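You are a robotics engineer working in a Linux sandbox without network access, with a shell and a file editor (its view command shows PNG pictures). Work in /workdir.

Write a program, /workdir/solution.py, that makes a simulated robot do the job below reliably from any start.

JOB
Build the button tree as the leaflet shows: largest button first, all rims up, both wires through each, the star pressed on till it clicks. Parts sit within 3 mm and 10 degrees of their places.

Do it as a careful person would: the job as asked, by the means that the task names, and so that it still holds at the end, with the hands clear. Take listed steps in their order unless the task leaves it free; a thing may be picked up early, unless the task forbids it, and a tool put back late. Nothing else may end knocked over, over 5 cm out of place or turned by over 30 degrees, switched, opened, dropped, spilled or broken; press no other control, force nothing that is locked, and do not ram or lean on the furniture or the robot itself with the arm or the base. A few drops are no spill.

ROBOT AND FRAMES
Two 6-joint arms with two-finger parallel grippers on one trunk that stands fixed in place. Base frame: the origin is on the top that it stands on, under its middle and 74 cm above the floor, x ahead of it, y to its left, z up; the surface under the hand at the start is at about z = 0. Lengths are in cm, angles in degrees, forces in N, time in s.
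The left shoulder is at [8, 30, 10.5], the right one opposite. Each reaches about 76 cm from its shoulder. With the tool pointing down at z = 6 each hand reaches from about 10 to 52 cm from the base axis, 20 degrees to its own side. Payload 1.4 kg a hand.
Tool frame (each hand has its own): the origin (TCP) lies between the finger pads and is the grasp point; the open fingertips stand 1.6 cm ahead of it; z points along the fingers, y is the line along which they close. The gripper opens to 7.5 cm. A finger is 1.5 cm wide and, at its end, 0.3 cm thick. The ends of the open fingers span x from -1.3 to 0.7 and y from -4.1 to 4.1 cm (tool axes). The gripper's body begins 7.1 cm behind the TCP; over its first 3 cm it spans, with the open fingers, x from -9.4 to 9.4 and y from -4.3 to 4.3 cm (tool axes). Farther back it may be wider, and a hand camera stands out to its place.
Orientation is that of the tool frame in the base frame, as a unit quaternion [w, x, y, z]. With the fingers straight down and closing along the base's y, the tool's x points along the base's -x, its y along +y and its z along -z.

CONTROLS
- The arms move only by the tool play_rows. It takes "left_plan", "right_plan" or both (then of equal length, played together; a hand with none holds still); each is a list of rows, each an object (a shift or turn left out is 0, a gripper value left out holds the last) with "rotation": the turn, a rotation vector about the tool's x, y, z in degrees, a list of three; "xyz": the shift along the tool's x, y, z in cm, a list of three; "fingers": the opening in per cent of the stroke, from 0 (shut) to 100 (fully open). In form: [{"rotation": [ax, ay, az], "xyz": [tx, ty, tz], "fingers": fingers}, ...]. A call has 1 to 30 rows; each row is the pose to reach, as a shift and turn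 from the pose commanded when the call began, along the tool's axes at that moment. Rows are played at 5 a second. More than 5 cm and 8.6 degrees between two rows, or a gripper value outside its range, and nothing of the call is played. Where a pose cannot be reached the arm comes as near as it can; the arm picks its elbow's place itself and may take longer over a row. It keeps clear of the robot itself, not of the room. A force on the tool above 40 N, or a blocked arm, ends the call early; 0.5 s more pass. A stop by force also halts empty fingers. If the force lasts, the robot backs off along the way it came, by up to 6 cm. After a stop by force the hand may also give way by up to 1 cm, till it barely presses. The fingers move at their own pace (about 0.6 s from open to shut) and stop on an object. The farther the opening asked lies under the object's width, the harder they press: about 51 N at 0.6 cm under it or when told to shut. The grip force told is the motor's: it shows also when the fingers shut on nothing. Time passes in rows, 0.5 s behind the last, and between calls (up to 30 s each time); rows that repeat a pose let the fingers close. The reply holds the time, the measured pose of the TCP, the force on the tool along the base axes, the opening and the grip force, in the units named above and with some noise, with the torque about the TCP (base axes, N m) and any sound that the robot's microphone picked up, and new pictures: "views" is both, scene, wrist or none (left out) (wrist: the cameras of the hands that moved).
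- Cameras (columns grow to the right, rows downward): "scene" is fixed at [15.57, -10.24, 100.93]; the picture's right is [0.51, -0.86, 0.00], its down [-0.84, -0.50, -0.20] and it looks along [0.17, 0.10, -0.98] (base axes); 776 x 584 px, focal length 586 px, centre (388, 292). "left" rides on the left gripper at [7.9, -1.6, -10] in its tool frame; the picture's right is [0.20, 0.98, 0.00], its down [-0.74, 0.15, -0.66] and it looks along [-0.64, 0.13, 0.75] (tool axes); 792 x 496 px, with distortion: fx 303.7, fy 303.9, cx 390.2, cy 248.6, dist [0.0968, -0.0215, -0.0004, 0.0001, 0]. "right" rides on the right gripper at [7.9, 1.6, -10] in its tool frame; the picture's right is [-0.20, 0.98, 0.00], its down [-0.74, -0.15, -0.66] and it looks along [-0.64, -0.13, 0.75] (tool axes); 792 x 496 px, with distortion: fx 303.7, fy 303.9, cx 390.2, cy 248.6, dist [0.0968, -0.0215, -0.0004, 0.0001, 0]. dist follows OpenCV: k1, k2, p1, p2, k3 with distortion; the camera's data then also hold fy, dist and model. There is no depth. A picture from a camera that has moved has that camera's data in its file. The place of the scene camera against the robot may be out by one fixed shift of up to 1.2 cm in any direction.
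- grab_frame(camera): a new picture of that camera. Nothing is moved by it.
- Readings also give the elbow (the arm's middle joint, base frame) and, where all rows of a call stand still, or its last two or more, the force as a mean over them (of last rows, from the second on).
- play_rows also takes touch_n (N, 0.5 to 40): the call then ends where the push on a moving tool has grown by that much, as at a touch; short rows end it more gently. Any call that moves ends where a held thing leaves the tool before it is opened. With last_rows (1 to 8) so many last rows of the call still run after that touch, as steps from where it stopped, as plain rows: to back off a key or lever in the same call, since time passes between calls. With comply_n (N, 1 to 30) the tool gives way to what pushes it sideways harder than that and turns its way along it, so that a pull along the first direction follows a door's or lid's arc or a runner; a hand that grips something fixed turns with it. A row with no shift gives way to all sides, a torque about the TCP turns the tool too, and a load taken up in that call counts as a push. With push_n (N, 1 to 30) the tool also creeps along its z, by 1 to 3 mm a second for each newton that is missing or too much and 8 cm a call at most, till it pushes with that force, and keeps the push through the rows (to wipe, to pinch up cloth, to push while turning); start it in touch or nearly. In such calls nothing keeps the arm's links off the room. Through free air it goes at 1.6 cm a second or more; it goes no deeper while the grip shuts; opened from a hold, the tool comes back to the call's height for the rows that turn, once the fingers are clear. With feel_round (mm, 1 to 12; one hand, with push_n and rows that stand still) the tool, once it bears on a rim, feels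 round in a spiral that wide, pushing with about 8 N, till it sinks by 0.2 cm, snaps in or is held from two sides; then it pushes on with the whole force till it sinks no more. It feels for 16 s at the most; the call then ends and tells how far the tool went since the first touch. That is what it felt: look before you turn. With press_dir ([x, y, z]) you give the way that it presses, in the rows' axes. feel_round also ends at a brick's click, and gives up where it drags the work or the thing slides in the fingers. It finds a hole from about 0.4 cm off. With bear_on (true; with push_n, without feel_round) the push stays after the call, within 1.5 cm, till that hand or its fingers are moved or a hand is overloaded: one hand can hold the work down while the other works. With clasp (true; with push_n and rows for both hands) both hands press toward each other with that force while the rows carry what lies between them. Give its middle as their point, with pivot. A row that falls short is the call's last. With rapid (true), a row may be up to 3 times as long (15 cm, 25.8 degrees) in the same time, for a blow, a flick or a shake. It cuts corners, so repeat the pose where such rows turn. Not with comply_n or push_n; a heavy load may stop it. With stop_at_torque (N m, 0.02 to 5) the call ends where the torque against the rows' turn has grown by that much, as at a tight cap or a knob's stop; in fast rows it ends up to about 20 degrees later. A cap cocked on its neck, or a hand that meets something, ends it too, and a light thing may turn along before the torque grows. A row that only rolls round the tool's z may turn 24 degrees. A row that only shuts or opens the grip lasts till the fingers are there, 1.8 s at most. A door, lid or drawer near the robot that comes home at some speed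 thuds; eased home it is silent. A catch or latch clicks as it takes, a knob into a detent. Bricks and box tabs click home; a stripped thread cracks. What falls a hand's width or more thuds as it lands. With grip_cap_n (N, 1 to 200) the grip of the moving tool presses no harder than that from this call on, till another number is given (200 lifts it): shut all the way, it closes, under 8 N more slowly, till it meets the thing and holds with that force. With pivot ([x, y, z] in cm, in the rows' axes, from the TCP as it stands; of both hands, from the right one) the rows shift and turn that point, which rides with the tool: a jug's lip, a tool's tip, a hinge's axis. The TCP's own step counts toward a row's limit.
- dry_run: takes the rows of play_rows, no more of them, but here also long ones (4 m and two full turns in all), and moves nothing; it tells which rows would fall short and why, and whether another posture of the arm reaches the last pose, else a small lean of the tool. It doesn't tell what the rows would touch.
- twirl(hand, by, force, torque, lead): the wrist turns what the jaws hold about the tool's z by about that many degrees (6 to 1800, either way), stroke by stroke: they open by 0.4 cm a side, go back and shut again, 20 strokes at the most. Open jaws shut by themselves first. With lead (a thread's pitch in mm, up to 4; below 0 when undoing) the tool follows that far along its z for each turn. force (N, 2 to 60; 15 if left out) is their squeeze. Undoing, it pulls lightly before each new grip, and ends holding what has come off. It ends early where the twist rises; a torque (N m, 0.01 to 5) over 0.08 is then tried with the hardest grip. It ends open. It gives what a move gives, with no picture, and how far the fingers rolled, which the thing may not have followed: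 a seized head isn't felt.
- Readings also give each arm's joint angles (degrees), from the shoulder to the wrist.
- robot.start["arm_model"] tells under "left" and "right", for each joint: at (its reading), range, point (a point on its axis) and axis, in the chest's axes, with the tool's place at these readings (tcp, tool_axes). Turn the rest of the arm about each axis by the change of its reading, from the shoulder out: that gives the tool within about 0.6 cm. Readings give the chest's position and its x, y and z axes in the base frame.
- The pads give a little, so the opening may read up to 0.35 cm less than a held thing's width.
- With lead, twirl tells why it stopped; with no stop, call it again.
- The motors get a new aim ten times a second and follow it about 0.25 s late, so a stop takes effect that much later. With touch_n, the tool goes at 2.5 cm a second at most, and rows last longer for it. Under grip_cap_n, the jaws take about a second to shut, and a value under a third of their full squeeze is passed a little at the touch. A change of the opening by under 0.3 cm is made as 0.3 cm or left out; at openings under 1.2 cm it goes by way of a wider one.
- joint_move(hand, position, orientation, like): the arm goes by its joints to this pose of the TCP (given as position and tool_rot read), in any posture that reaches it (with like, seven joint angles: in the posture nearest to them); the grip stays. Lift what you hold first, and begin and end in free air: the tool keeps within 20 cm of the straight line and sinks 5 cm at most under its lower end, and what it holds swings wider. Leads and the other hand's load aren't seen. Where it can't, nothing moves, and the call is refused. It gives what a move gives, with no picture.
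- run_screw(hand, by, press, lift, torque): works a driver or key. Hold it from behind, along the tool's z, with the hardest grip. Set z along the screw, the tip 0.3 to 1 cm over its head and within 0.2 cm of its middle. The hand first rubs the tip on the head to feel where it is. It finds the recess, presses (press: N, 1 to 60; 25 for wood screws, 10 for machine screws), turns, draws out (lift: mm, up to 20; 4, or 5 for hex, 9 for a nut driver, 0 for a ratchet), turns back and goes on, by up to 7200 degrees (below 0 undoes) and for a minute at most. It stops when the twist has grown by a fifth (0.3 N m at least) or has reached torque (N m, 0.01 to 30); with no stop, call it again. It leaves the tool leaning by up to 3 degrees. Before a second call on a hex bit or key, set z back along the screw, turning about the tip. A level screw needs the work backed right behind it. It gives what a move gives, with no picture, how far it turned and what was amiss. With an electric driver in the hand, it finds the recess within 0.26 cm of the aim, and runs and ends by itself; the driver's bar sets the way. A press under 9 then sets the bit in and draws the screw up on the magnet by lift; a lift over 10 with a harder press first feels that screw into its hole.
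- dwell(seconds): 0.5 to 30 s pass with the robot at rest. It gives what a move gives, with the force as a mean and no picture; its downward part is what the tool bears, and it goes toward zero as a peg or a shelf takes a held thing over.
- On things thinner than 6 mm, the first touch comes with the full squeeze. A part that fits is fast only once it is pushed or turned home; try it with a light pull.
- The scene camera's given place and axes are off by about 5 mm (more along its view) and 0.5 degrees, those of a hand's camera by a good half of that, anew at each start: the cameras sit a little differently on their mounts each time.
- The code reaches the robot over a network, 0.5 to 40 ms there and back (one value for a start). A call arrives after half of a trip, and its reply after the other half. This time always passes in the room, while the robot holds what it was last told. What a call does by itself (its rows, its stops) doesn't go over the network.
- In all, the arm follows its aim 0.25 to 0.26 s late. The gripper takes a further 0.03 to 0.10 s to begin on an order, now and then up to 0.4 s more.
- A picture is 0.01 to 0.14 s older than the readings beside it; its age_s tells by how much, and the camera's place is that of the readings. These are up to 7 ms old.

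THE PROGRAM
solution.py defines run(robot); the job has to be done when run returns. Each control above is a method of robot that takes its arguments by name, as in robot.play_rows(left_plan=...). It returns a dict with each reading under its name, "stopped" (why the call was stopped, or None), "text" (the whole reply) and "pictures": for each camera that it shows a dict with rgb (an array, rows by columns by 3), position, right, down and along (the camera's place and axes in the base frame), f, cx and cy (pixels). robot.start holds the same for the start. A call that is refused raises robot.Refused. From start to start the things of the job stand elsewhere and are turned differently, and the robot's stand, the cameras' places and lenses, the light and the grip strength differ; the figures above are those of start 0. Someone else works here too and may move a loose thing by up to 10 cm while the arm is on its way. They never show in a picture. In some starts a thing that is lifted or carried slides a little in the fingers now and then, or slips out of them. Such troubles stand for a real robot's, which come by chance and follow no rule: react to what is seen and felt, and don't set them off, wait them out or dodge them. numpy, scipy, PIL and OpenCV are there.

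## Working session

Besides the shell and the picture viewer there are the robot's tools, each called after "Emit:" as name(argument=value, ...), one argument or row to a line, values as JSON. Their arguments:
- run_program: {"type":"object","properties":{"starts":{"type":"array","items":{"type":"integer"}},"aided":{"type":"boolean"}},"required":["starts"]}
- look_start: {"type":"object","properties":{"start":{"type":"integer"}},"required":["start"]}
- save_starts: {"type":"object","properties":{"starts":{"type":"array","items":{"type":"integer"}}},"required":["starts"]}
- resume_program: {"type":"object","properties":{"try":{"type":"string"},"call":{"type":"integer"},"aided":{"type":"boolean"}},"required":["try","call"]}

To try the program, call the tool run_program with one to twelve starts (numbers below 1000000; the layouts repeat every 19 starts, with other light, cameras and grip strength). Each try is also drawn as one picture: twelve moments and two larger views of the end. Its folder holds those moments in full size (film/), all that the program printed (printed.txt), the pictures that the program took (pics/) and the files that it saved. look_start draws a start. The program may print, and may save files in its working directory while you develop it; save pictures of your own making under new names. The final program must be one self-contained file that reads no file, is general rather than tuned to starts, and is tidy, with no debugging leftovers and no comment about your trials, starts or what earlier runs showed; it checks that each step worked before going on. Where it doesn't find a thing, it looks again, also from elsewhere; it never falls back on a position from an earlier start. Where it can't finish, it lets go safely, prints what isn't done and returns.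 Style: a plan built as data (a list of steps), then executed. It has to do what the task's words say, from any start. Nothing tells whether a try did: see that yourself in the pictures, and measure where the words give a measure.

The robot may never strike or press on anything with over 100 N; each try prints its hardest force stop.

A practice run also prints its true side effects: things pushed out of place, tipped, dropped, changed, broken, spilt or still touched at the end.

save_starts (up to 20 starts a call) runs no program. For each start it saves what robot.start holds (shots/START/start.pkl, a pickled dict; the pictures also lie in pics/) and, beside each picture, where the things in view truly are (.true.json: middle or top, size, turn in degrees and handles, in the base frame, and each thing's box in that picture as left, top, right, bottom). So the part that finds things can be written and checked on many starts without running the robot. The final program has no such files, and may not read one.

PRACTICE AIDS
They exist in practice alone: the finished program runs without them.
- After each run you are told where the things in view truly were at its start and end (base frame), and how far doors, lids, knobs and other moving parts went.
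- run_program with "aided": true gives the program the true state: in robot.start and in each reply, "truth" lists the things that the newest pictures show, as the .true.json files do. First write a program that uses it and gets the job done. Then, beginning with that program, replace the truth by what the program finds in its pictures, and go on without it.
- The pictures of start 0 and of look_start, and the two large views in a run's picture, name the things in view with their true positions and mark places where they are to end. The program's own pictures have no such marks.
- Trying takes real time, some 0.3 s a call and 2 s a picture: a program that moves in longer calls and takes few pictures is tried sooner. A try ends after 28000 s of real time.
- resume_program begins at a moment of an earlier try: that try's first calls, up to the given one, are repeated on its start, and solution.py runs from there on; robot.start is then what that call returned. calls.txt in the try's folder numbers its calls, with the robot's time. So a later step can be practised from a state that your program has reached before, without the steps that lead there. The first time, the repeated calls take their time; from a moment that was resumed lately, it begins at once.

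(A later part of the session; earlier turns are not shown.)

```bash
cd /workdir/dev; cat p1.py p2.py
```

```text
"""Builds the button tree: seven buttons, largest first, then the star.

Each arm first learns its joint offsets by looking at the stand.  A part is
then found in the hand's camera, taken from the table and steered onto the
wires while both hands' cameras watch it from two sides.
Lengths are in cm, angles in degrees, poses are 4 x 4 matrices.
"""
import copy
from collections import namedtuple
from contextlib import suppress

import cv2
import numpy as np
from scipy.ndimage import gaussian_filter1d
from scipy.spatial import ConvexHull
from scipy.spatial.transform import Rotation

# ---------------------------------------------------------------- geometry

X, Y, Z = np.eye(3)
RNG = np.random.default_rng(0)
inv = np.linalg.inv


def length(v):
    return np.linalg.norm(v, axis=-1)


def unit(v):
    return v / np.maximum(length(v), 1e-9)[..., None]


def wrap(angle, period=360):
    return (angle + period / 2) % period - period / 2


def bearing(v):
    return np.degrees(np.arctan2(v[..., 1], v[..., 0]))


def shift(v):
    """The pose(s) that shift by the vector(s) v."""
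    v = np.asarray(v, float)
    pose = np.tile(np.eye(4), v.shape[:-1] + (1, 1))
    pose[..., :3, 3] = v
    return pose


def turn(axis, angle=1.0):
    """The pose(s) that turn by the rotation vector(s) axis * angle."""
    v = np.radians(np.asarray(angle, float)[..., None] * axis)
    pose = shift(np.zeros(v.shape))
    pose[..., :3, :3] = Rotation.from_rotvec(v.reshape(-1, 3)).as_matrix().reshape(v.shape + (3,))
    return pose


def rotvec(pose):
    flat = Rotation.from_matrix(pose[..., :3, :3].reshape(-1, 3, 3)).as_rotvec(degrees=True)
    return flat.reshape(pose.shape[:-2] + (3,))


def place(pose):
    return pose[..., :3, 3]


def apply(pose, points):
    return points @ np.swapaxes(pose[..., :3, :3], -1, -2) + place(pose)[..., None, :]


def nudge(pose, step, spin=np.zeros(3)):
    """The pose shifted and turned about its own origin, both along the base axes."""
    return shift(place(pose) + step) @ turn(spin) @ shift(-place(pose)) @ pose


def hand(yaw, tilt):
    """Tool orientation with the fingers leaning by tilt from straight down toward yaw."""
    return turn(Z, yaw) @ turn(Y, 180 - np.asarray(tilt, float))


# -------------------------------------------------------------- kinematics

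BASES = {"left": np.array([6.0, 30, 0]), "right": np.array([6.0, -30, 0])}
AXES = np.array([Z, Y, Y, Y, Z, X])
LINKS = np.array([[2, 0, 10.5], [0, 0, 26.4], [24.5, 0, 6], [7.4, 0, 0], [0, 0, 0], [16.63, 0, -4.4]])
LOW = np.array([-140, -88, -66, -88, -84, -118])
HIGH = np.array([140, 118, 85, 88, 84, 118])
STROKE = 7.5


def frames(base, q):
    """The frames of the six joints and of the tool, for joint angles q."""
    pose, chain = shift(base), []
    for k in range(6):
        pose = pose @ turn(AXES[k], q[..., k])
        chain.append(pose)
        pose = pose @ shift(LINKS[k])
    return np.stack(chain + [pose @ turn(Y, 90)], -3)


def forward(base, q):
    return frames(base, q)[..., 6, :, :]


def inverse(base, pose):
    """Joint angles for the tool pose(s); out of reach, the elbow is beyond its limit."""
    wrist = shift(-base) @ pose @ turn(Y, -90) @ shift(-LINKS[5])
    swing = bearing(place(wrist))
    m = turn(Z, -swing) @ wrist
    pitch = np.arctan2(-m[..., 2, 0], m[..., 0, 0])
    side_bend = np.arcsin(np.clip(m[..., 1, 0], -1, 1))
    roll = np.arctan2(-m[..., 1, 2], m[..., 1, 1])
    r = m[..., 0, 3] - LINKS[0, 0] - LINKS[3, 0] * np.cos(pitch)
    z = m[..., 2, 3] - LINKS[0, 2] + LINKS[3, 0] * np.sin(pitch)
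    upper, fore = length(LINKS[1:3])
    bend = np.arccos(np.clip((r * r + z * z - upper ** 2 - fore ** 2) / (2 * upper * fore), -1, 1))
    shoulder = np.arctan2(r, z) - np.arctan2(fore * np.sin(bend), upper + fore * np.cos(bend))
    elbow = bend - np.arctan2(LINKS[2, 0], LINKS[2, 2])
    rest = np.degrees([shoulder, elbow, pitch - shoulder - elbow, side_bend, roll])
    return np.stack([swing, *rest], -1)


def twists(base, q, point):
    """How a point on the hand shifts (cm) and turns (radians) per radian of each joint: 6 x 6."""
    chain = frames(base, q)[:6]
    axes = np.einsum("kij,kj->ki", chain[:, :3, :3], AXES)
    return np.c_[np.cross(axes, point - place(chain)), axes].T



# ------------------------------------------------------------------ shapes

# Colours are (hue, strength) in the plane of log colour ratios.
RED, WOOD, BRASS, GOLD, DARK = (27, 0.55), (62, 0.45), (77, 0.55), (78, 0.75), (0, 0)
BUTTONS = {5.8: (154, 0.40), 5.3: (140, 0.45), 4.8: (197, 0.55), 4.3: (27, 0.80),
           3.8: (156, 0.47), 3.2: (75, 0.14), 2.6: (132, 0.43)}
HOLE_OFFSET, REEL_TOP, WIRE_TOP = 0.6, 6.2, 12.9
TIP = 1.6  # from the grasp point to the fingertips


class Trouble(Exception):
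    """A step did not work."""


class Solid:
    """A convex piece of a thing.  Its outline is looked for only if it has a colour; slop is its play."""

    def __init__(self, corners, colour=None, slop=0.0):
        self.corners, self.colour, self.slop = np.array(corners, float), colour, slop
        self.planes = np.unique(ConvexHull(self.corners).equations.round(5), axis=0)

    def hides(self, eye, points, margin):
        """Which of the points lie behind or inside the solid, grown by margin."""
        near = self.planes[:, :3] @ eye + self.planes[:, 3] - margin
        far = points @ self.planes[:, :3].T + self.planes[:, 3] - margin
        crossing = near / np.where(near == far, 1e-9, near - far)
        enter = np.where(near >= far, crossing, 0).max(-1, initial=0)
        return enter < np.where(near < far, crossing, 1).min(-1, initial=1)


def ring(radius, height, x=0.0, count=40):
    angles = np.linspace(0, 2 * np.pi, count, endpoint=False)
    return np.c_[x + radius * np.cos(angles), radius * np.sin(angles), np.full(count, height)]


def lathed(profile, colour=None, x=0.0, sides=40):
    """A solid of revolution about an upright axis, from (radius, height) pairs."""
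    return Solid(np.vstack([ring(r, z, x, sides) for r, z in profile]), colour)


def slab(*sections, colour=None):
    """A solid through rectangles, each given as (xs, ys, z)."""
    return Solid([(x, y, z) for xs, ys, z in sections for x in xs for y in ys], colour)


class Thing:
    """Solids that move together.  The origin is the middle of the underside; holes and wires lie along x."""

    rests, rest_doubt = [np.eye(4)], np.zeros(6)  # the poses in which it may lie on the table
    middle = 0.0

    def __init__(self, name, solids, pose=None):
        self.name, self.solids, self.pose = name, solids, pose
        self.distance = np.inf  # from the camera that last placed it
        self.lost_at = None

    def lost(self, how="is not where it was"):
        """Forgets where the thing is, and returns the trouble that this may mean."""
        if self.pose is not None:
            self.lost_at, self.pose = self.centre, None
        return Trouble(f"the {self.name} {how}")

    def at(self, pose):
        twin = copy.copy(self)
        twin.pose = pose
        return twin

    @property
    def centre(self):
        return place(self.pose @ shift(Z * self.middle))

    @property
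    def upright(self):
        return self.pose[2, 2] > 0.7


def grid(*values):
    return (axis.ravel().astype(float) for axis in np.meshgrid(*values))


class Button(Thing):
    """A hold is a part's pose in the axes of the tool that holds it."""

    height, middle, floor = 0.8, 0.4, 0.64
    held_doubt = np.array([0.3, 0.3, 0.3, 5, 5, 0])
    over = shift(Z * height) @ turn(X, 180)

    def __init__(self, across, colour):
        r = across / 2
        super().__init__(f"{across} cm button", [lathed([(r - 0.04, 0), (r, 0.07), (r, 0.67), (r - 0.07, 0.78)], colour)])
        self.radius, self.area = r, np.pi * r * (r + 0.4)

    def span(self, hold):
        return 2 * self.radius

    def top_holds(self):
        """Holds by the rim with the fingertips just short of the underside, and their costs."""
        yaw, tilt = grid(range(0, 360, 10), [-30, -22, -10, 0, 10, 15, 20, 25, 30, 35, 40, 45])
        height = 0.08 + 0.45 * np.abs(np.sin(np.radians(tilt))) + 0.3 * np.cos(np.radians(tilt))
        return inv(shift(np.outer(height, Z)) @ hand(yaw, tilt) @ shift([-0.12, 0, 0.3 - TIP])), ((tilt - 22) / 20) ** 2

    def grasps(self):
        """Tool poses that take it from where it lies, the holds that they give, and their costs."""
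        holds, costs = self.top_holds()
        holds = holds if self.upright else holds @ self.over
        return self.pose @ inv(holds), holds, costs


class Star(Thing):
    height, middle, radius, area = 4.4, 1.9, 2.5, 11.0
    rests = turn(Z, range(0, 360, 45)) @ shift([0, 1.7, 1.45]) @ turn(X, 103)
    rest_doubt = np.array([0, 0, 0.05, 8, 8, 30])
    held_doubt = np.array([0.3, 0.3, 0.3, 6, 6, 6])

    def __init__(self):
        point = np.array([(x, y, z) for x, z in [(0, 0), (0.54, 0.74), (0, 1.87), (-0.54, 0.74)] for y in (-0.35, 0.35)])
        points = [Solid(apply(shift(Z * 2.55) @ turn(Y, 72 * k), point), GOLD) for k in range(5)]
        super().__init__("star", [lathed([(1.2, 0), (1.2, 1.3)], GOLD)] + points)

    def span(self, hold):
        return 0.7 if from_above(hold) else 2.4

    def top_holds(self):
        """Holds by its two faces, and their costs."""
        yaw, tilt = grid([0, 180], range(0, 46, 5))
        return inv(shift(Z * 1.95) @ hand(yaw, tilt) @ shift(-Z * TIP)), ((tilt - 18) / 20) ** 2

    def grasps(self):
        """On its side it is taken by the foot, which lines up with the fingers as they shut."""
        if self.upright:
            holds, costs = self.top_holds()
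            return self.pose @ inv(holds), holds, costs
        back, askew, tilt = grid([0, 180], [-24, -12, 0, 12, 24], range(-32, 41, 6))
        away = np.where(back, -tilt, tilt)  # how far the hand leans away from the star's points
        tools, lined_up = (shift(place(self.pose @ shift(Z * 0.7))) @ hand(bearing(self.pose[:3, 2]) + back + off, tilt)
                           @ shift([0.1, 0, 0.65 - TIP]) for off in (askew, 0))
        costs = ((tilt - 12) / 25) ** 2 + (askew / 14) ** 2 + np.where(away < np.where(back, -15, 0), np.inf, 0)
        return tools, inv(lined_up) @ self.pose, costs


def from_above(hold):
    """Whether the hand comes from above when the part is upright."""
    return hold[..., 2, 2] < -0.6


class Stand(Thing):
    radius, area = 5.0, 85.0
    rest_doubt = np.array([0, 0, 0, 0, 0, 2])

    def __init__(self):
        wire = [(0.15, REEL_TOP), (0.15, WIRE_TOP - 0.25), (0.03, WIRE_TOP)]
        super().__init__("stand", [lathed([(5, 0), (5, 1.06), (4.92, 1.18), (2, 1.5)], RED),
                                   lathed([(2.1, REEL_TOP - 0.5), (2.1, REEL_TOP)], WOOD),
                                   lathed([(1.7, 1.5), (1.7, REEL_TOP - 0.5)], sides=16)]
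                         + [lathed(wire, BRASS, x, 12) for x in (-HOLE_OFFSET, HOLE_OFFSET)])
        self.top, self.height = REEL_TOP, WIRE_TOP  # where the next part will sit, and the highest point

    def stack(self, part):
        self.solids = self.solids + [Solid(solid.corners + Z * self.top, solid.colour, 0.05) for solid in part.solids]
        self.top += part.height
        self.height = max(self.height, self.top)


def finger(sign, y=0.0):
    """A finger in the tool's axes, with its pad in the plane at y."""
    end = ((-0.58, 0.58), (y, y + 0.29 * sign), TIP)
    waist = ((-2.86, 0.73), (y, y + 0.7 * sign), -1.3)
    root = ((-8.2, 1.4), (y, y + 2.3 * sign), -6.2)
    return [slab(end, waist, colour=DARK), slab(waist, root)]


HOLE = lathed([(0.2, 0), (0.2, 0.1)], sides=8)
FINGERS = {sign: finger(sign) for sign in (-1, 1)}
PALM = [slab(((-9.4, 1.2), (-4.3, 4.3), -6.2), ((-9.4, 1.2), (-4.3, 4.3), -10)),
        lathed([(3.2, -10), (3.2, -19)], x=-4.4, sides=8)]


def hand_things(pose, width):
    """The palm and the two fingers of a hand."""
    fingers = [Thing("finger", FINGERS[sign], pose @ shift(Y * sign * width / 2)) for sign in (-1, 1)]
    return [Thing("palm", PALM, pose)] + fingers


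def in_sight(eye, points, things, margin=0.1, own=None):
    """Which of the points none of the things hides from the eye."""
    free = np.ones(points.shape[:-1], bool)
    for thing in things:
        back = inv(thing.pose)
        local_eye, local = apply(back, eye[None])[0], apply(back, points)
        for solid in thing.solids:
            if solid is not own:
                free &= ~solid.hides(local_eye, local, margin)
    return free


# ---------------------------------------------------------------- pictures

class Lens:
    def __init__(self, picture):
        self.focus = np.array([picture["f"], picture.get("fy", picture["f"])])
        self.centre = np.array([picture["cx"], picture["cy"]])
        self.warp = np.array(picture.get("dist", np.zeros(5)), float)
        self.size = np.array(picture["rgb"].shape[1::-1])

    def pixels(self, local):
        """Where points given in the camera's axes show in the picture."""
        flat = local[..., :2] / np.maximum(local[..., 2:], 1e-3)
        k1, k2, p1, p2, k3 = self.warp
        r = np.minimum((flat ** 2).sum(-1, keepdims=True), 3.5)
        skew = np.array([p2, p1])
        gain = 1 + r * (k1 + r * (k2 + r * k3)) + 2 * (flat @ skew)[..., None]
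        return (flat * gain + r * skew) * self.focus + self.centre

    def rays(self, pixels):
        flat = cv2.undistortPoints(((pixels - self.centre) / self.focus).reshape(-1, 1, 2), np.eye(3), self.warp)
        return np.c_[flat[:, 0], np.ones(len(flat))]

    def shows(self, pixels, border):
        return ((pixels > border) & (pixels < self.size - 1 - border)).all(-1)


def camera_pose(picture):
    pose = shift(picture["position"])
    pose[:3, :3] = Rotation.from_matrix(np.array([picture[k] for k in ("right", "down", "along")]).T).as_matrix()
    return pose


class View:
    """A hand camera's picture with its grey balanced.  Its pose follows the arm's offsets and its own play."""

    def __init__(self, picture, arm):
        rgb = picture["rgb"].astype(np.float32) + 1
        light = rgb.mean(2)
        bright = light >= np.median(light)
        self.image = rgb / np.median(rgb[bright] / light[bright, None], 0)
        self.arm, self.lens, self.width = arm, arm.lens, arm.width
        self.read = inverse(arm.told_base, camera_pose(picture) @ inv(arm.told_mount))
        self.play = np.zeros(6)
        self.matches, self.holes = {}, {}
        self.lenience = 0.0  # what an edge counts where the thing's colour does not show at it

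    @property
    def q(self):
        return self.read + self.arm.offsets + self.play

    @property
    def tool(self):
        return forward(self.arm.base, self.q)

    @property
    def pose(self):
        return self.tool @ self.arm.mount

    def own_hand(self):
        return [] if self.width is None else hand_things(self.tool, self.width)

    def pixels(self, points):
        return self.lens.pixels(apply(inv(self.pose), points))

    def sample(self, pixels):
        flat = pixels.reshape(len(pixels), -1, 2).astype(np.float32)
        colours = cv2.remap(self.image, flat, None, cv2.INTER_LINEAR, borderMode=cv2.BORDER_REPLICATE)
        return colours.reshape(pixels.shape[:-1] + (3,))

    def patches(self, colour, height):
        """Middles and areas of the patches of a colour, taken to lie level at that height."""
        mask = likeness(cv2.GaussianBlur(self.image, (0, 0), 1), colour) > min(0.6, 0.3 + 0.04 / colour[1])
        mask = cv2.morphologyEx(mask.astype(np.uint8), cv2.MORPH_OPEN, np.ones((3, 3)))
        pose, found = self.pose, []
        for contour in cv2.findContours(mask, cv2.RETR_EXTERNAL, cv2.CHAIN_APPROX_SIMPLE)[0]:
            rays = self.lens.rays(cv2.convexHull(contour)[:, 0]) @ pose[:3, :3].T
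            if cv2.contourArea(contour) > 60 and unit(rays)[:, 2].max() < -0.25:
                outer = pose[:2, 3] + rays[:, :2] * (height - pose[2, 3]) / rays[:, 2:]
                m = cv2.moments(outer.astype(np.float32))
                found.append((np.array([m["m10"], m["m01"], 0]) / m["m00"], m["m00"]))
        return found


def likeness(rgb, colour):
    """About 1 where a pixel has the colour and 0 where it is grey or of another hue."""
    if colour is DARK:
        return -np.log(rgb.mean(-1) + 10)
    red, green, blue = np.moveaxis(np.log(rgb + 10), -1, 0)
    a, b = (red - green) / 2 ** 0.5, (red + green - 2 * blue) / 6 ** 0.5
    cos, sin = np.cos(np.radians(colour[0])), np.sin(np.radians(colour[0]))
    along, aside = a * cos + b * sin, b * cos - a * sin
    return np.clip(along / colour[1], 0, 1) * np.exp(-(aside / (0.05 + 0.3 * np.abs(along))) ** 2)


# ------------------------------------------------- fitting shapes to pictures

GAMMA = 2.2  # a lens blurs in linear light, so edges are located there
ARM_DOUBT = np.array([0.8, 0.6, 1.2, 3, 2, 2, 0.25, 0.25, 0.3])  # joint offsets, then a shift of the base


def outline(lens, eye, thing, solid, around):
    """Visible points of a solid's outline (in the thing's axes), their pixels and outward normals."""
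    to_camera = inv(eye) @ thing.pose
    local = apply(to_camera, solid.corners)
    flat = local[:, :2] / np.maximum(local[:, 2:], 1)
    order = cv2.convexHull(flat.astype(np.float32), returnPoints=False)[:, 0]
    order = np.r_[order, order[0]]
    arc = np.r_[0, np.cumsum(length(np.diff(flat[order], axis=0)))] * lens.focus[0]
    marks = np.linspace(1, arc[-1] - 1, min(int(arc[-1] / 2.5) + 3, 160)) + np.array([[0], [-0.5], [0.5]])
    points = np.stack([np.interp(marks, arc, c) for c in solid.corners[order].T], -1)
    pixels, before, after = lens.pixels(apply(to_camera, points))
    normals = unit(after - before)[:, ::-1] * [1, -1]
    good = lens.shows(pixels, 5)
    world, eye = apply(thing.pose, points[0, good]), place(eye)
    alike = Thing("backdrop", [other for other in thing.solids if other.colour == solid.colour], thing.pose)
    good[good] = in_sight(eye, world, around, own=solid) & in_sight(eye, 2 * world - eye, [alike], own=solid)
    return points[0, good], pixels[good], normals[good]


def edges(view, thing, around, reach):
    """For each solid in sight: outline points, where their edges show within reach pixels, normals, clearness."""
    eye, steps, profiles = view.pose, np.arange(-reach - 3, reach + 3.1, 0.5), {}
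    shifts = np.stack(np.meshgrid(*[np.arange(-reach, reach + 0.1, max(0.5, reach / 12))] * 2), -1).reshape(-1, 2)
    shifts = shifts[length(shifts) <= reach]
    votes = np.zeros(len(shifts))
    for solid in thing.solids:
        points, pixels, normals = outline(view.lens, eye, thing, solid, around) if solid.colour else ([],) * 3
        if not len(points):
            continue
        lines = pixels[:, None] + steps[:, None] * normals[:, None]
        along = normals[:, None, ::-1] * [1, -1]
        colours = np.mean([view.sample(lines + k * along) for k in (-1, 0, 1)], 0)
        slope = length(gaussian_filter1d(colours ** GAMMA, 1.2, 1, order=1))
        slope /= GAMMA * (colours.mean((1, 2))[:, None] + 20) ** (GAMMA - 0.5)
        like = likeness(colours, solid.colour)
        fade = 4 * np.clip(np.roll(like, 3, 1) - np.roll(like, -4, 1), 0, 0.5) + view.lenience
        peak = (slope >= np.roll(slope, 1, 1)) & (slope > np.roll(slope, -1, 1)) & (np.abs(steps) <= reach)
        clear = peak * np.minimum(fade, 1) * np.minimum(slope / 0.25, 1)
        at_shifts = np.rint(2 * (normals @ shifts.T - steps[0])).astype(int)
        votes += np.take_along_axis(gaussian_filter1d(clear, 1 + reach / 5, 1), at_shifts, 1).sum(0)
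        profiles[solid] = points, pixels, normals, slope, peak * slope ** 0.5 * fade, clear
    agreed, found = shifts[(votes * (1 - 0.2 * (length(shifts) / reach) ** 2)).argmax()], {}
    for solid, (points, pixels, normals, slope, merit, clear) in profiles.items():
        near = np.exp(-((steps - (normals @ agreed)[:, None]) / (0.7 * reach)) ** 2)
        rows, best = np.arange(len(points)), (merit * near).argmax(1).clip(1, len(steps) - 2)
        a, b, c = (slope[rows, best + k] for k in (-1, 0, 1))
        miss = steps[best] + 0.25 * np.clip((a - c) / np.minimum(a - 2 * b + c, -1e-9), -1, 1)
        found[solid] = points, pixels + miss[:, None] * normals, normals, clear[rows, best]
    return found


def evidence(lens, eye, thing, matches, scale):
    """Normal equations (6 x 7) for a thing's shift and turn in one view, and how many of its points agree."""
    equations, count, agree = np.zeros((7, 7)), 0, 0
    for solid, (points, pixels, normals, clear) in matches.items():
        world = apply(thing.pose, points)
        probes = lens.pixels(apply(inv(eye), world + 0.01 * np.eye(4, 3, -1)[:, None]))
        miss, *beside = ((probes - pixels) * normals).sum(-1)
        push = (np.array(beside) - miss).T / 0.01
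        rows = np.c_[push, np.cross(world - place(thing.pose), push), miss, normals, np.ones(len(miss))]
        full = rows.T @ (rows * (clear / (scale ** 2 + miss ** 2))[:, None])
        # The whole outline may be shifted and grown a little without telling anything about the pose.
        slop = 0.15 + solid.slop * length(push).mean()
        shared = full[7:, 7:] + np.diag(1 / np.array([slop, slop, 0.3]) ** 2)
        equations += full[:7, :7] - full[:7, 7:] @ np.linalg.solve(shared, full[7:, :7])
        count, agree = count + len(miss), agree + (clear * (np.abs(miss) < 0.5 + 0.03 * length(push))).sum()
    return equations[:6], count, agree


def fit(views, doubts, around=(), reaches=(6, 4, 3, 2), play=0.0, learn=False, afresh=True):
    """Moves things till their outlines lie on the edges in the views (those found earlier, unless afresh).

    doubts maps each thing to how far it may be off: x, y, z and the turns about them.  play is the
    degrees by which the joints may be off in one view; with learn, the arms' own errors are fitted too.
    Returns, for each view and thing, how many outline points are in sight and how many of them agree.
    """
    arms = list({view.arm: 0 for view in views})
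    spreads = {**doubts, **{view: [play] * 6 for view in views}, **{arm: learn * ARM_DOUBT for arm in arms}}
    ends = np.cumsum([len(spread) for spread in spreads.values()])
    slot = {key: np.arange(end - len(spreads[key]), end) for key, end in zip(spreads, ends)}
    stiffness = 1 / np.maximum(np.concatenate(list(spreads.values())), 1e-5) ** 2
    moved = np.zeros(len(stiffness))
    per_degree = np.diag(np.r_[1, 1, 1, np.radians([1, 1, 1])])
    tally = np.zeros((len(views), len(doubts), 2))
    for reach in reaches:
        for view in views if afresh else ():
            hiding = [*doubts, *around, *view.own_hand()]
            view.matches.update({thing: edges(view, thing, hiding, reach) | view.holes.get(thing, {}) for thing in doubts})
        for scale in (reach / 2, reach / 3.5):
            normal, pull = np.diag(stiffness), stiffness * moved
            for i, view in enumerate(views):
                eye = view.pose
                for j, thing in enumerate(doubts):
                    if view.matches.get(thing):
                        equations, *tally[i, j] = evidence(view.lens, eye, thing, view.matches[thing], scale)
                        joints = np.radians(twists(view.arm.base, view.q, place(thing.pose)))
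                        lever = np.c_[per_degree, -joints, -joints @ np.eye(6, 9) - np.eye(6, 3) @ view.arm.base_shifts]
                        columns = np.r_[slot[thing], slot[view], slot[view.arm]]
                        normal[np.ix_(columns, columns)] += lever.T @ equations[:, :6] @ lever
                        pull[columns] += lever.T @ equations[:, 6]
            step = -np.linalg.solve(normal, pull)
            moved += step
            for thing in doubts:
                thing.pose = nudge(thing.pose, *step[slot[thing]].reshape(2, 3))
            for view in views:
                view.play = view.play + step[slot[view]]
            for arm in arms:
                arm.set_errors(arm.errors + step[slot[arm]])
    return tally


def share(tally):
    """The share of the outline points that agree; too few points count against it."""
    return tally[..., 1] / (tally[..., 0] + 8)


def face_wires(views, stand):
    """Turns the stand till its wires lie where they show."""
    angles = np.arange(-90, 90, 1.0)
    wires = [(x, 0, z) for x in (-HOLE_OFFSET, HOLE_OFFSET) for z in np.linspace(stand.top + 0.5, WIRE_TOP - 0.3, 12)]
    world = apply(stand.pose @ turn(Z, angles), np.array(wires))
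    total = np.zeros(len(angles))
    for view in views:
        pixels = view.pixels(world)
        usable = view.lens.shows(pixels, 2) & in_sight(place(view.pose), world, view.own_hand())
        total += (likeness(view.sample(pixels), BRASS) * usable.all(0)).mean(1)
    stand.pose = stand.pose @ turn(Z, angles[gaussian_filter1d(total, 2, mode="wrap").argmax()])


def face_holes(view, part, within=90):
    """Turns a button till its holes lie on two dark spots, and notes in the view where these show."""
    cell, floor = 0.02, part.floor if part.pose[:3, 2] @ (place(view.pose) - part.centre) > 0 else 0
    ticks = np.arange(-60, 61) * cell
    face = np.stack(np.meshgrid(ticks, ticks, [floor]), -1)[:, :, 0]
    dark = likeness(view.sample(view.pixels(apply(part.pose, face))), DARK).astype(np.float32)
    spots = np.maximum(cv2.GaussianBlur(dark, (0, 0), 0.1 / cell) - cv2.GaussianBlur(dark, (0, 0), 0.22 / cell), 0)
    spins = turn(Z, np.arange(-within, within, 0.5))
    pairs = np.array([cv2.getRectSubPix(spots, (35, 35), 60 + hole) * cv2.getRectSubPix(spots, (35, 35), 60 - hole)
                      for hole in spins[:, :2, 0] * HOLE_OFFSET / cell])
    best, row, column = np.unravel_index(pairs.argmax(), pairs.shape)
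    part.dbg = np.array([column - 17, row - 17]) * cell, rotvec(spins[best])[2], pairs.max() ** 0.5
    if pairs.max() > 0.1 ** 2:
        holes = np.repeat([[-HOLE_OFFSET, 0, floor], [HOLE_OFFSET, 0, floor]], 8, 0)
        pixels = view.pixels(apply(part.pose @ shift([(column - 17) * cell, (row - 17) * cell, 0]) @ spins[best], holes))
        view.holes[part] = {HOLE: (holes, pixels, np.tile(ring(1, 0, count=8)[:, :2], (2, 1)), np.ones(16))}
        part.pose = part.pose @ spins[best]


def spot(view, thing, doubt=0.3, around=()):
    """The thing where it lies on the table in a view, or None; doubt is how far off the table may be (cm)."""
    best, found = 0.6, None
    doubts = thing.rest_doubt + [3, 3, doubt, 2 * doubt, 2 * doubt, 0]
    for middle, area in view.patches(thing.solids[0].colour, 0.7):
        if not (0.5 < area / thing.area < 1.7 and -8 < middle[0] < 58 and abs(middle[1]) < 54):
            continue
        for rest in thing.rests:
            twin = thing.at(shift(middle) @ rest)
            twin.distance = length(place(view.pose) - middle)
            if share(fit([view], {twin: doubts}, around, (4 + 40 * thing.radius / twin.distance, 5, 3))) < 0.2:
                continue
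            score = share(fit([view], {twin: doubts / 2}, around, (3, 2)))[0, 0]
            lean, twin.lift = (twin.pose - rest)[2, 2:]
            if score > best and abs(lean) < 0.1 and abs(twin.lift) < 2.5 * doubts[2]:
                best, found = score, twin
    return found


def learn_mount(arm, views):
    """Shifts the camera on its mount till the open fingers show where they are."""
    blend = copy.copy(views[0])
    blend.image = np.percentile([view.image for view in views], 80, 0).astype(np.float32)
    blend.width, blend.matches = None, {}
    fingers = Thing("fingers", finger(-1, -STROKE / 2) + finger(1, STROKE / 2), blend.tool)
    if share(fit([blend], {fingers: [0.4] * 3 + [0] * 3}, reaches=(16, 12, 8, 5, 3, 2))) > 0.6:
        arm.mount = inv(fingers.pose) @ blend.pose


def learn_offsets(views, stand, buttons):
    """Finds the joint offsets with which all views agree on where the stand and the buttons are."""
    def adjust(things):
        for view in views:
            view.play = np.zeros(6)
            view.arm.set_errors(np.zeros(9))
        doubts = {thing: [5, 5, 0, 0, 0, 0] for thing in things}
        return fit(views, doubts, reaches=(60, 30, 15, 8, 4, 2, 2), play=0.15, learn=True, afresh=False)

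    alone = []
    for view in views:
        twin = spot(view, stand, 2.0)
        if twin:
            twin.pose = shift(place(twin.pose) * [1, 1, 0]) @ turn(Z, bearing(twin.pose[:3, 0]))
            alone.append(twin)
    adjust(alone)
    shared = []
    for thing in [stand, *buttons]:
        seen = {view: twin for view in views if (twin := spot(view, thing, 0.4))}
        if len(seen) > 1:
            places = np.array([place(twin.pose) * [1, 1, 0] for twin in seen.values()])
            shared.append(thing.at(shift(places[(length(places[:, None] - places) < 3).sum(1).argmax()])))
            for view, twin in seen.items():
                spin = turn(Z, bearing(twin.pose[:3, 0]))
                view.matches[shared[-1]] = {solid: (apply(spin, points), *rest)
                                            for solid, (points, *rest) in view.matches[twin].items()}
    return shared, adjust(shared)
```

```bash
cd /workdir/dev; cat p3.py
```

```text
# ------------------------------------------------------------------ motion

# Balls that cover an arm, as (frame, x, y, z, radius); frame 6 is the tool.
ARM_BALLS = np.array(
    [(1, 0, y, 0, 4.3) for y in (-2.2, 2.2)] + [(1, 0, 0, z, 4.2) for z in (5, 10, 15, 20)] + [(2, 0, 0, 0, 5.5)]
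    + [(2, x, 0, 6, 4.3) for x in (6, 12, 18, 24.5)] + [(3, 7.4, 0, z, 3.8) for z in (0, 4.5)]
    + [(6, -4.4, 0, -12.5, 3.5)] + [(6, x, y, -8.2, 2.2) for x in (-7.4, -4.2, -0.8) for y in (-2.4, 2.4)])
FINGER_BALLS = np.array(
    [(0.35, 0.15, 1.4, 0.22), (-0.45, 0.15, 1.4, 0.22), (0.35, 0.25, 0, 0.3), (-1.5, 0.25, 0, 0.3), (0.4, 0.5, -2, 0.5),
     (-3.1, 0.5, -2, 0.5), (0.4, 0.8, -4, 0.8), (-5, 0.8, -4, 0.8), (-2.3, 0.8, -4, 0.8)]
    + [(x, 1.1, -6.2, 1.1) for x in (0.4, -2.3, -5, -7.5)])
# Upright cylinders, as (x, y, radius, top): the trunk and the feet of the arms.
FIXED_POSTS = [(0, 0, 5.3, 8), (-2, 0, 4.5, 100)] + [(*base[:2], 3.5, 7) for base in BASES.values()]
JOINT_STIFFNESS = np.array([8000, 8000, 8000, 1050, 1050, 1050])  # N cm per radian


def gap(a, b):
    """The least distance between two sets of balls."""
    apart = length(a[0][..., :, None, :] - b[0][..., None, :, :])
    return (apart - a[1][:, None] - b[1]).min((-1, -2))


def read_pose(reply, side):
    pose = shift(reply[side + "_position"])
    pose[:3, :3] = Rotation.from_quat(np.roll(reply[side + "_tool_rot"], -1)).as_matrix()
    return pose


def sweep(a, b, step=3.0):
    """Joint angles along the straight way from a to b."""
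    return np.linspace(a, b, int(np.abs(b - a).max() / step) + 2)


class Arm:
    """One arm.  Its true joint angles are the angles read plus offsets that have to be learnt."""

    def __init__(self, robot, side):
        self.robot, self.side, self.reply = robot, side, robot.start
        self.told_base = BASES[side]
        self.aim = self.first = self.read
        self.set_errors(np.zeros(9))
        self.lens = Lens(robot.start["pictures"][side])
        self.told_mount = inv(read_pose(self.reply, side)) @ camera_pose(robot.start["pictures"][side])
        self.mount = self.told_mount
        self.load = self.hold = self.found = None  # the part in the fingers, its hold, and the pose it was taken from
        self.way_out = None  # where the tool has to go first when it is close to things
        self.heard = []
        outward = np.sign(BASES[side][1]) * 15
        self.rest = inverse(np.zeros(3), turn(Z, outward) @ shift([22, 0, 21]) @ hand(0, 28))

    def set_errors(self, errors):
        """Takes six joint offsets and a shift; the offsets leave the tool's place at the start as it was read."""
        self.errors, self.offsets = errors, errors[:6]
        told, true = place(forward(self.told_base, np.array([self.first, self.first + self.offsets])))
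        self.base = self.told_base + told - true + errors[6:]
        self.base_shifts = np.c_[-np.radians(twists(self.told_base, self.first + self.offsets, true)[:3]), np.eye(3)]

    @property
    def read(self):
        return inverse(self.told_base, read_pose(self.reply, self.side))

    @property
    def q(self):
        return self.read + self.offsets

    @property
    def pose(self):
        return forward(self.base, self.q)

    @property
    def width(self):
        return self.reply[self.side + "_width"]

    @property
    def force(self):
        return np.array(self.reply[self.side + "_wrist_force"])

    def slack(self, q):
        """Degrees left to the nearest joint limit."""
        return np.minimum(q - self.offsets - LOW, HIGH - q + self.offsets).min(-1)

    def balls(self, q, width=None, daring=0.0):
        """Middles, radii and frames of balls that cover arm and load; with daring, thinner fingers and no load."""
        side, half = self.told_mount[1, 3], (self.width if width is None else width) / 2
        extra = [(6, 8.5, side, -10.8, 1.9), (6, 4.5, side / 2, -12.3, 1.2), (6, 1, 0, -13.5, 1.2)]
        extra += [(6, x, sign * (y + half), z, r - daring) for x, y, z, r in FINGER_BALLS for sign in (-1, 1)]
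        if self.load and not daring:
            extra.append((6, *self.load.at(self.hold).centre, self.load.radius))
        table = np.vstack([ARM_BALLS, extra])
        link = table[:, 0].astype(int)
        chain = frames(self.base, q)[..., link, :, :]
        return np.einsum("...ij,...j->...i", chain[..., :3, :3], table[:, 1:4]) + place(chain), table[:, 4], link

    def play(self, aims, width=None):
        """Commands a series of joint angles (as read), one a row."""
        for first in range(0, len(aims), 30):
            batch = aims[first:first + 30]
            steps = inv(forward(self.base, self.aim)) @ forward(self.base, np.array(batch))
            rows = [{"xyz": place(s).tolist(), "rotation": rotvec(s).tolist()} for s in steps]
            if width is not None:
                rows[0]["fingers"] = float(np.clip(100 * width / STROKE, 0, 100))
            self.reply = self.robot.play_rows(**{self.side + "_plan": rows})
            self.heard.append(str(self.reply.get("heard", "")))
            if self.reply["stopped"] or "out of reach" in self.reply["text"]:
                self.aim = self.read
                raise Trouble(f"the {self.side} arm was stopped: {self.reply['stopped'] or 'out of reach'}")
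            self.aim = batch[-1]

    def travel(self, way, width=None):
        """Runs through a list of true joint angles, gently at both ends."""
        corners = [self.aim] + [q - self.offsets for q in way]
        dense = np.vstack([sweep(a, b, 0.5) for a, b in zip(corners, corners[1:])])
        poses = forward(self.base, dense)
        steps = inv(poses[:-1]) @ poses[1:]
        effort = np.max([length(place(steps)) / 4, length(rotvec(steps)) / 7.5,
                         np.abs(np.diff(dense, axis=0)).max(1) / 9], 0)
        effort = np.r_[0, np.cumsum(effort + 1e-9)]
        pace = np.minimum(np.arange(1, effort[-1] + 5) / 3, 1)
        marks = np.cumsum(np.minimum(pace, pace[::-1]))
        marks *= effort[-1] / marks[-1]
        self.play(np.array([np.interp(marks, effort, joint) for joint in dense.T]).T, width)

    def move(self, step, spin=np.zeros(3), about=None, speed=4.0, trim=(1, 1, 1), within=0.04):
        """Shifts the tool on a straight line and turns it about a point, from where it truly is."""
        start, q = self.pose, self.q
        about = place(start) if about is None else about
        count = int(max(length(step) * 5 / speed, length(spin) / 3)) + 1
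        shares = np.arange(1, count + 1) / count
        way = inverse(self.base, shift(about + np.outer(shares, step)) @ turn(spin, shares) @ shift(-about) @ start)
        if self.slack(way).min() < min(0, self.slack(q)):
            raise Trouble(f"the {self.side} arm is at the end of its reach")
        self.play(self.aim + way - q)
        self.settle(inv(start) @ shift(about), about + step, trim, within)

    def settle(self, point, goal, trim, within):
        """Brings a point of the hand to its goal with the three big joints, which stick least."""
        for _ in range(4):
            at = place(self.pose @ point)
            miss = (goal - at) * trim
            if length(miss) < within:
                break
            levers = twists(self.base, self.q, at)[:3, :3]
            change = np.linalg.solve(levers.T @ levers + 2 * np.eye(3), levers.T @ np.clip(miss, -0.6, 0.6))
            self.play([self.aim + np.r_[np.degrees(change), 0, 0, 0]])

    def move_to(self, goal, **how):
        self.move(place(goal) - place(self.pose), rotvec(goal @ inv(self.pose)), **how)

    def push(self, force, point):
        """Adds to the force with which a point of the hand presses, by aiming each joint past its place."""
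        bend = np.degrees(force @ twists(self.base, self.q, point)[:3] / JOINT_STIFFNESS)
        self.play(sweep(self.aim, self.aim + bend, 1.0)[1:])

    def grip(self, width):
        self.play([self.aim], width)

    def leave(self):
        """Backs straight out of a tight place."""
        if self.way_out is not None:
            step, self.way_out = self.way_out - place(self.pose), None
            self.move(step, within=1)

    def holds(self):
        """Whether the fingers are as far apart as the load is wide."""
        return self.load is not None and abs(self.width - self.load.span(self.hold) + 0.17) < 0.3

    def look(self):
        return View(self.robot.grab_frame(camera=self.side)["pictures"][self.side], self)

    def things(self):
        return hand_things(self.pose, self.width)


class Bench:
    """The robot, what is known of the things on the table, and moves that keep clear of them."""

    def __init__(self, robot):
        self.robot = robot
        self.arms = [Arm(robot, side) for side in BASES]
        self.depth = 38.0
        self.stand = Stand()
        self.loose = [Button(*kind) for kind in BUTTONS.items()] + [Star()]

    def other(self, arm):
        return self.arms[arm is self.arms[0]]

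    def lying(self):
        """The parts that are neither on the tree nor in a hand."""
        return [part for part in self.loose if all(arm.load is not part for arm in self.arms)]

    def posts(self, without=()):
        """Upright cylinders round the things on the table; till the stand is found, it may be anywhere."""
        if self.stand.pose is None:
            return [(0, 0, 200, self.stand.height)]
        posts = [(*part.centre[:2], part.radius, 2 * part.centre[2] + 0.4) for part in self.lying()
                 if part.pose is not None and part not in without] + [(*self.stand.centre[:2], 5, 1.5)]
        if self.stand not in without:
            posts += [(*self.stand.centre[:2], 3.5, self.stand.height)]
        return posts

    def clearance(self, arm, q, width=None, others=None, without=(), daring=0.0):
        """How far the arm, at joint angles q, is from all that it must not touch; others are the other arm's balls."""
        middles, radii, link = arm.balls(q, width, daring)
        moving, outer, inner = link > 1, link == 6, link <= 2
        x, y, z = np.moveaxis(middles[..., moving, :], -1, 0)
        # The leaflet leans back, and the boxes stand, a little behind the farthest thing of the job.
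        room = [z + 1, 58 - np.abs(y), 0.9 * (self.depth + 3.5 + z / 2 - x), np.maximum(self.depth + 5.5 - x, z - 8.3)]
        for px, py, radius, top in FIXED_POSTS + self.posts(without):
            beside, above = np.hypot(x - px, y - py) - radius, z - top
            room.append(np.where((beside > 0) & (above > 0), np.hypot(beside, above), np.maximum(beside, above)))
        others = [self.other(arm).balls(self.other(arm).q)] if others is None else others
        return np.min([(np.min(room, 0) - radii[moving]).min(-1),
                       2 * gap((middles[..., outer, :], radii[outer]), (middles[..., inner, :], radii[inner])) + 0.5]
                      + [gap((middles, radii), theirs) for theirs in others], 0)

    def passable(self, arm, corners, ends, wanted):
        """Whether a way keeps the wanted clearance, or as much of it as its two ends allow."""
        q = np.vstack([sweep(a, b) for a, b in zip(corners, corners[1:])])
        if arm.slack(q).min() < min(1.5, *arm.slack(q[[0, -1]])):
            return False
        needed = np.min([np.minimum(wanted, room - 0.3 + length(q - end) / 12) for end, room in ends], 0)
        return (self.clearance(arm, q) >= needed).all()

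    def find_way(self, arm, goal):
        """Joint angles at the corners of a free way to the goal, or None."""
        start, other = arm.q, self.other(arm)
        if gap(arm.balls(goal), other.balls(other.q)) < 1:
            return None
        ends = [(q, self.clearance(arm, q)) for q in (start, goal)]
        for wanted in (3.0, 1.8):
            for count, spread in ((0, 0), (1, 12), (1, 25), (2, 20), (2, 35)):
                line = np.linspace(start, goal, count + 2)
                ways = np.repeat(line[None], 150 if count else 1, 0)
                ways[:, 1:-1] += spread * RNG.normal(size=ways[:, 1:-1].shape)
                if count:
                    ways = ways[(self.clearance(arm, ways[:, 1:-1]) > wanted).all(1)]
                for way in ways[np.argsort(length(np.diff(ways, axis=1)).sum(1))][:40]:
                    if self.passable(arm, way, ends, wanted):
                        return list(way[1:])

    def go(self, arm, goal, width=None):
        """Moves an arm to true joint angles through free space; the other arm makes room if it has to."""
        arm.leave()
        if np.abs(arm.q - goal).max() < 2.5 and (width is None or abs(width - arm.width) < 0.3):
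            return
        if width is not None and width > arm.width + 1.9:
            arm.grip(width)
        way = self.find_way(arm, goal)
        if way is None:
            other = self.other(arm)
            other.leave()
            other.travel(self.find_way(other, other.rest) or [other.q])
            way = self.find_way(arm, goal)
        if way is None:
            raise Trouble(f"there is no free way for the {arm.side} arm")
        arm.travel(way, width)

    def viewpoints(self, arm, points, distances, heights, room, count=12000, **around):
        """Joint angles from which the hand's camera sees all the points; heights are angles above level."""
        middle = points.mean(0)
        toward = bearing(middle - arm.base) + RNG.uniform(-75, 75, count)
        height, distance = RNG.uniform(*heights, count), RNG.uniform(*distances, count)
        eye = place(shift(middle) @ turn(Z, toward) @ turn(Y, height) @ shift(-np.outer(distance, X)))
        tool = hand(toward + RNG.uniform(-35, 35, count), RNG.uniform(45, 85, count) - height)
        tool = tool @ turn(Z, RNG.uniform(-25, 25, count))
        tool = shift(eye - place(tool @ arm.mount)) @ tool
        q, local = inverse(arm.base, tool), apply(inv(tool), points)
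        good = (arm.slack(q) > 6) & arm.lens.shows(arm.lens.pixels(apply(inv(arm.mount), local)), 30).all(1)
        q, local = q[good], local[good]
        q = q[in_sight(place(arm.mount), local, hand_things(np.eye(4), STROKE), 0.4).all(1)]
        return q[self.clearance(arm, q, STROKE, **around) > room]

    def park(self, arm):
        self.go(arm, arm.rest)
```

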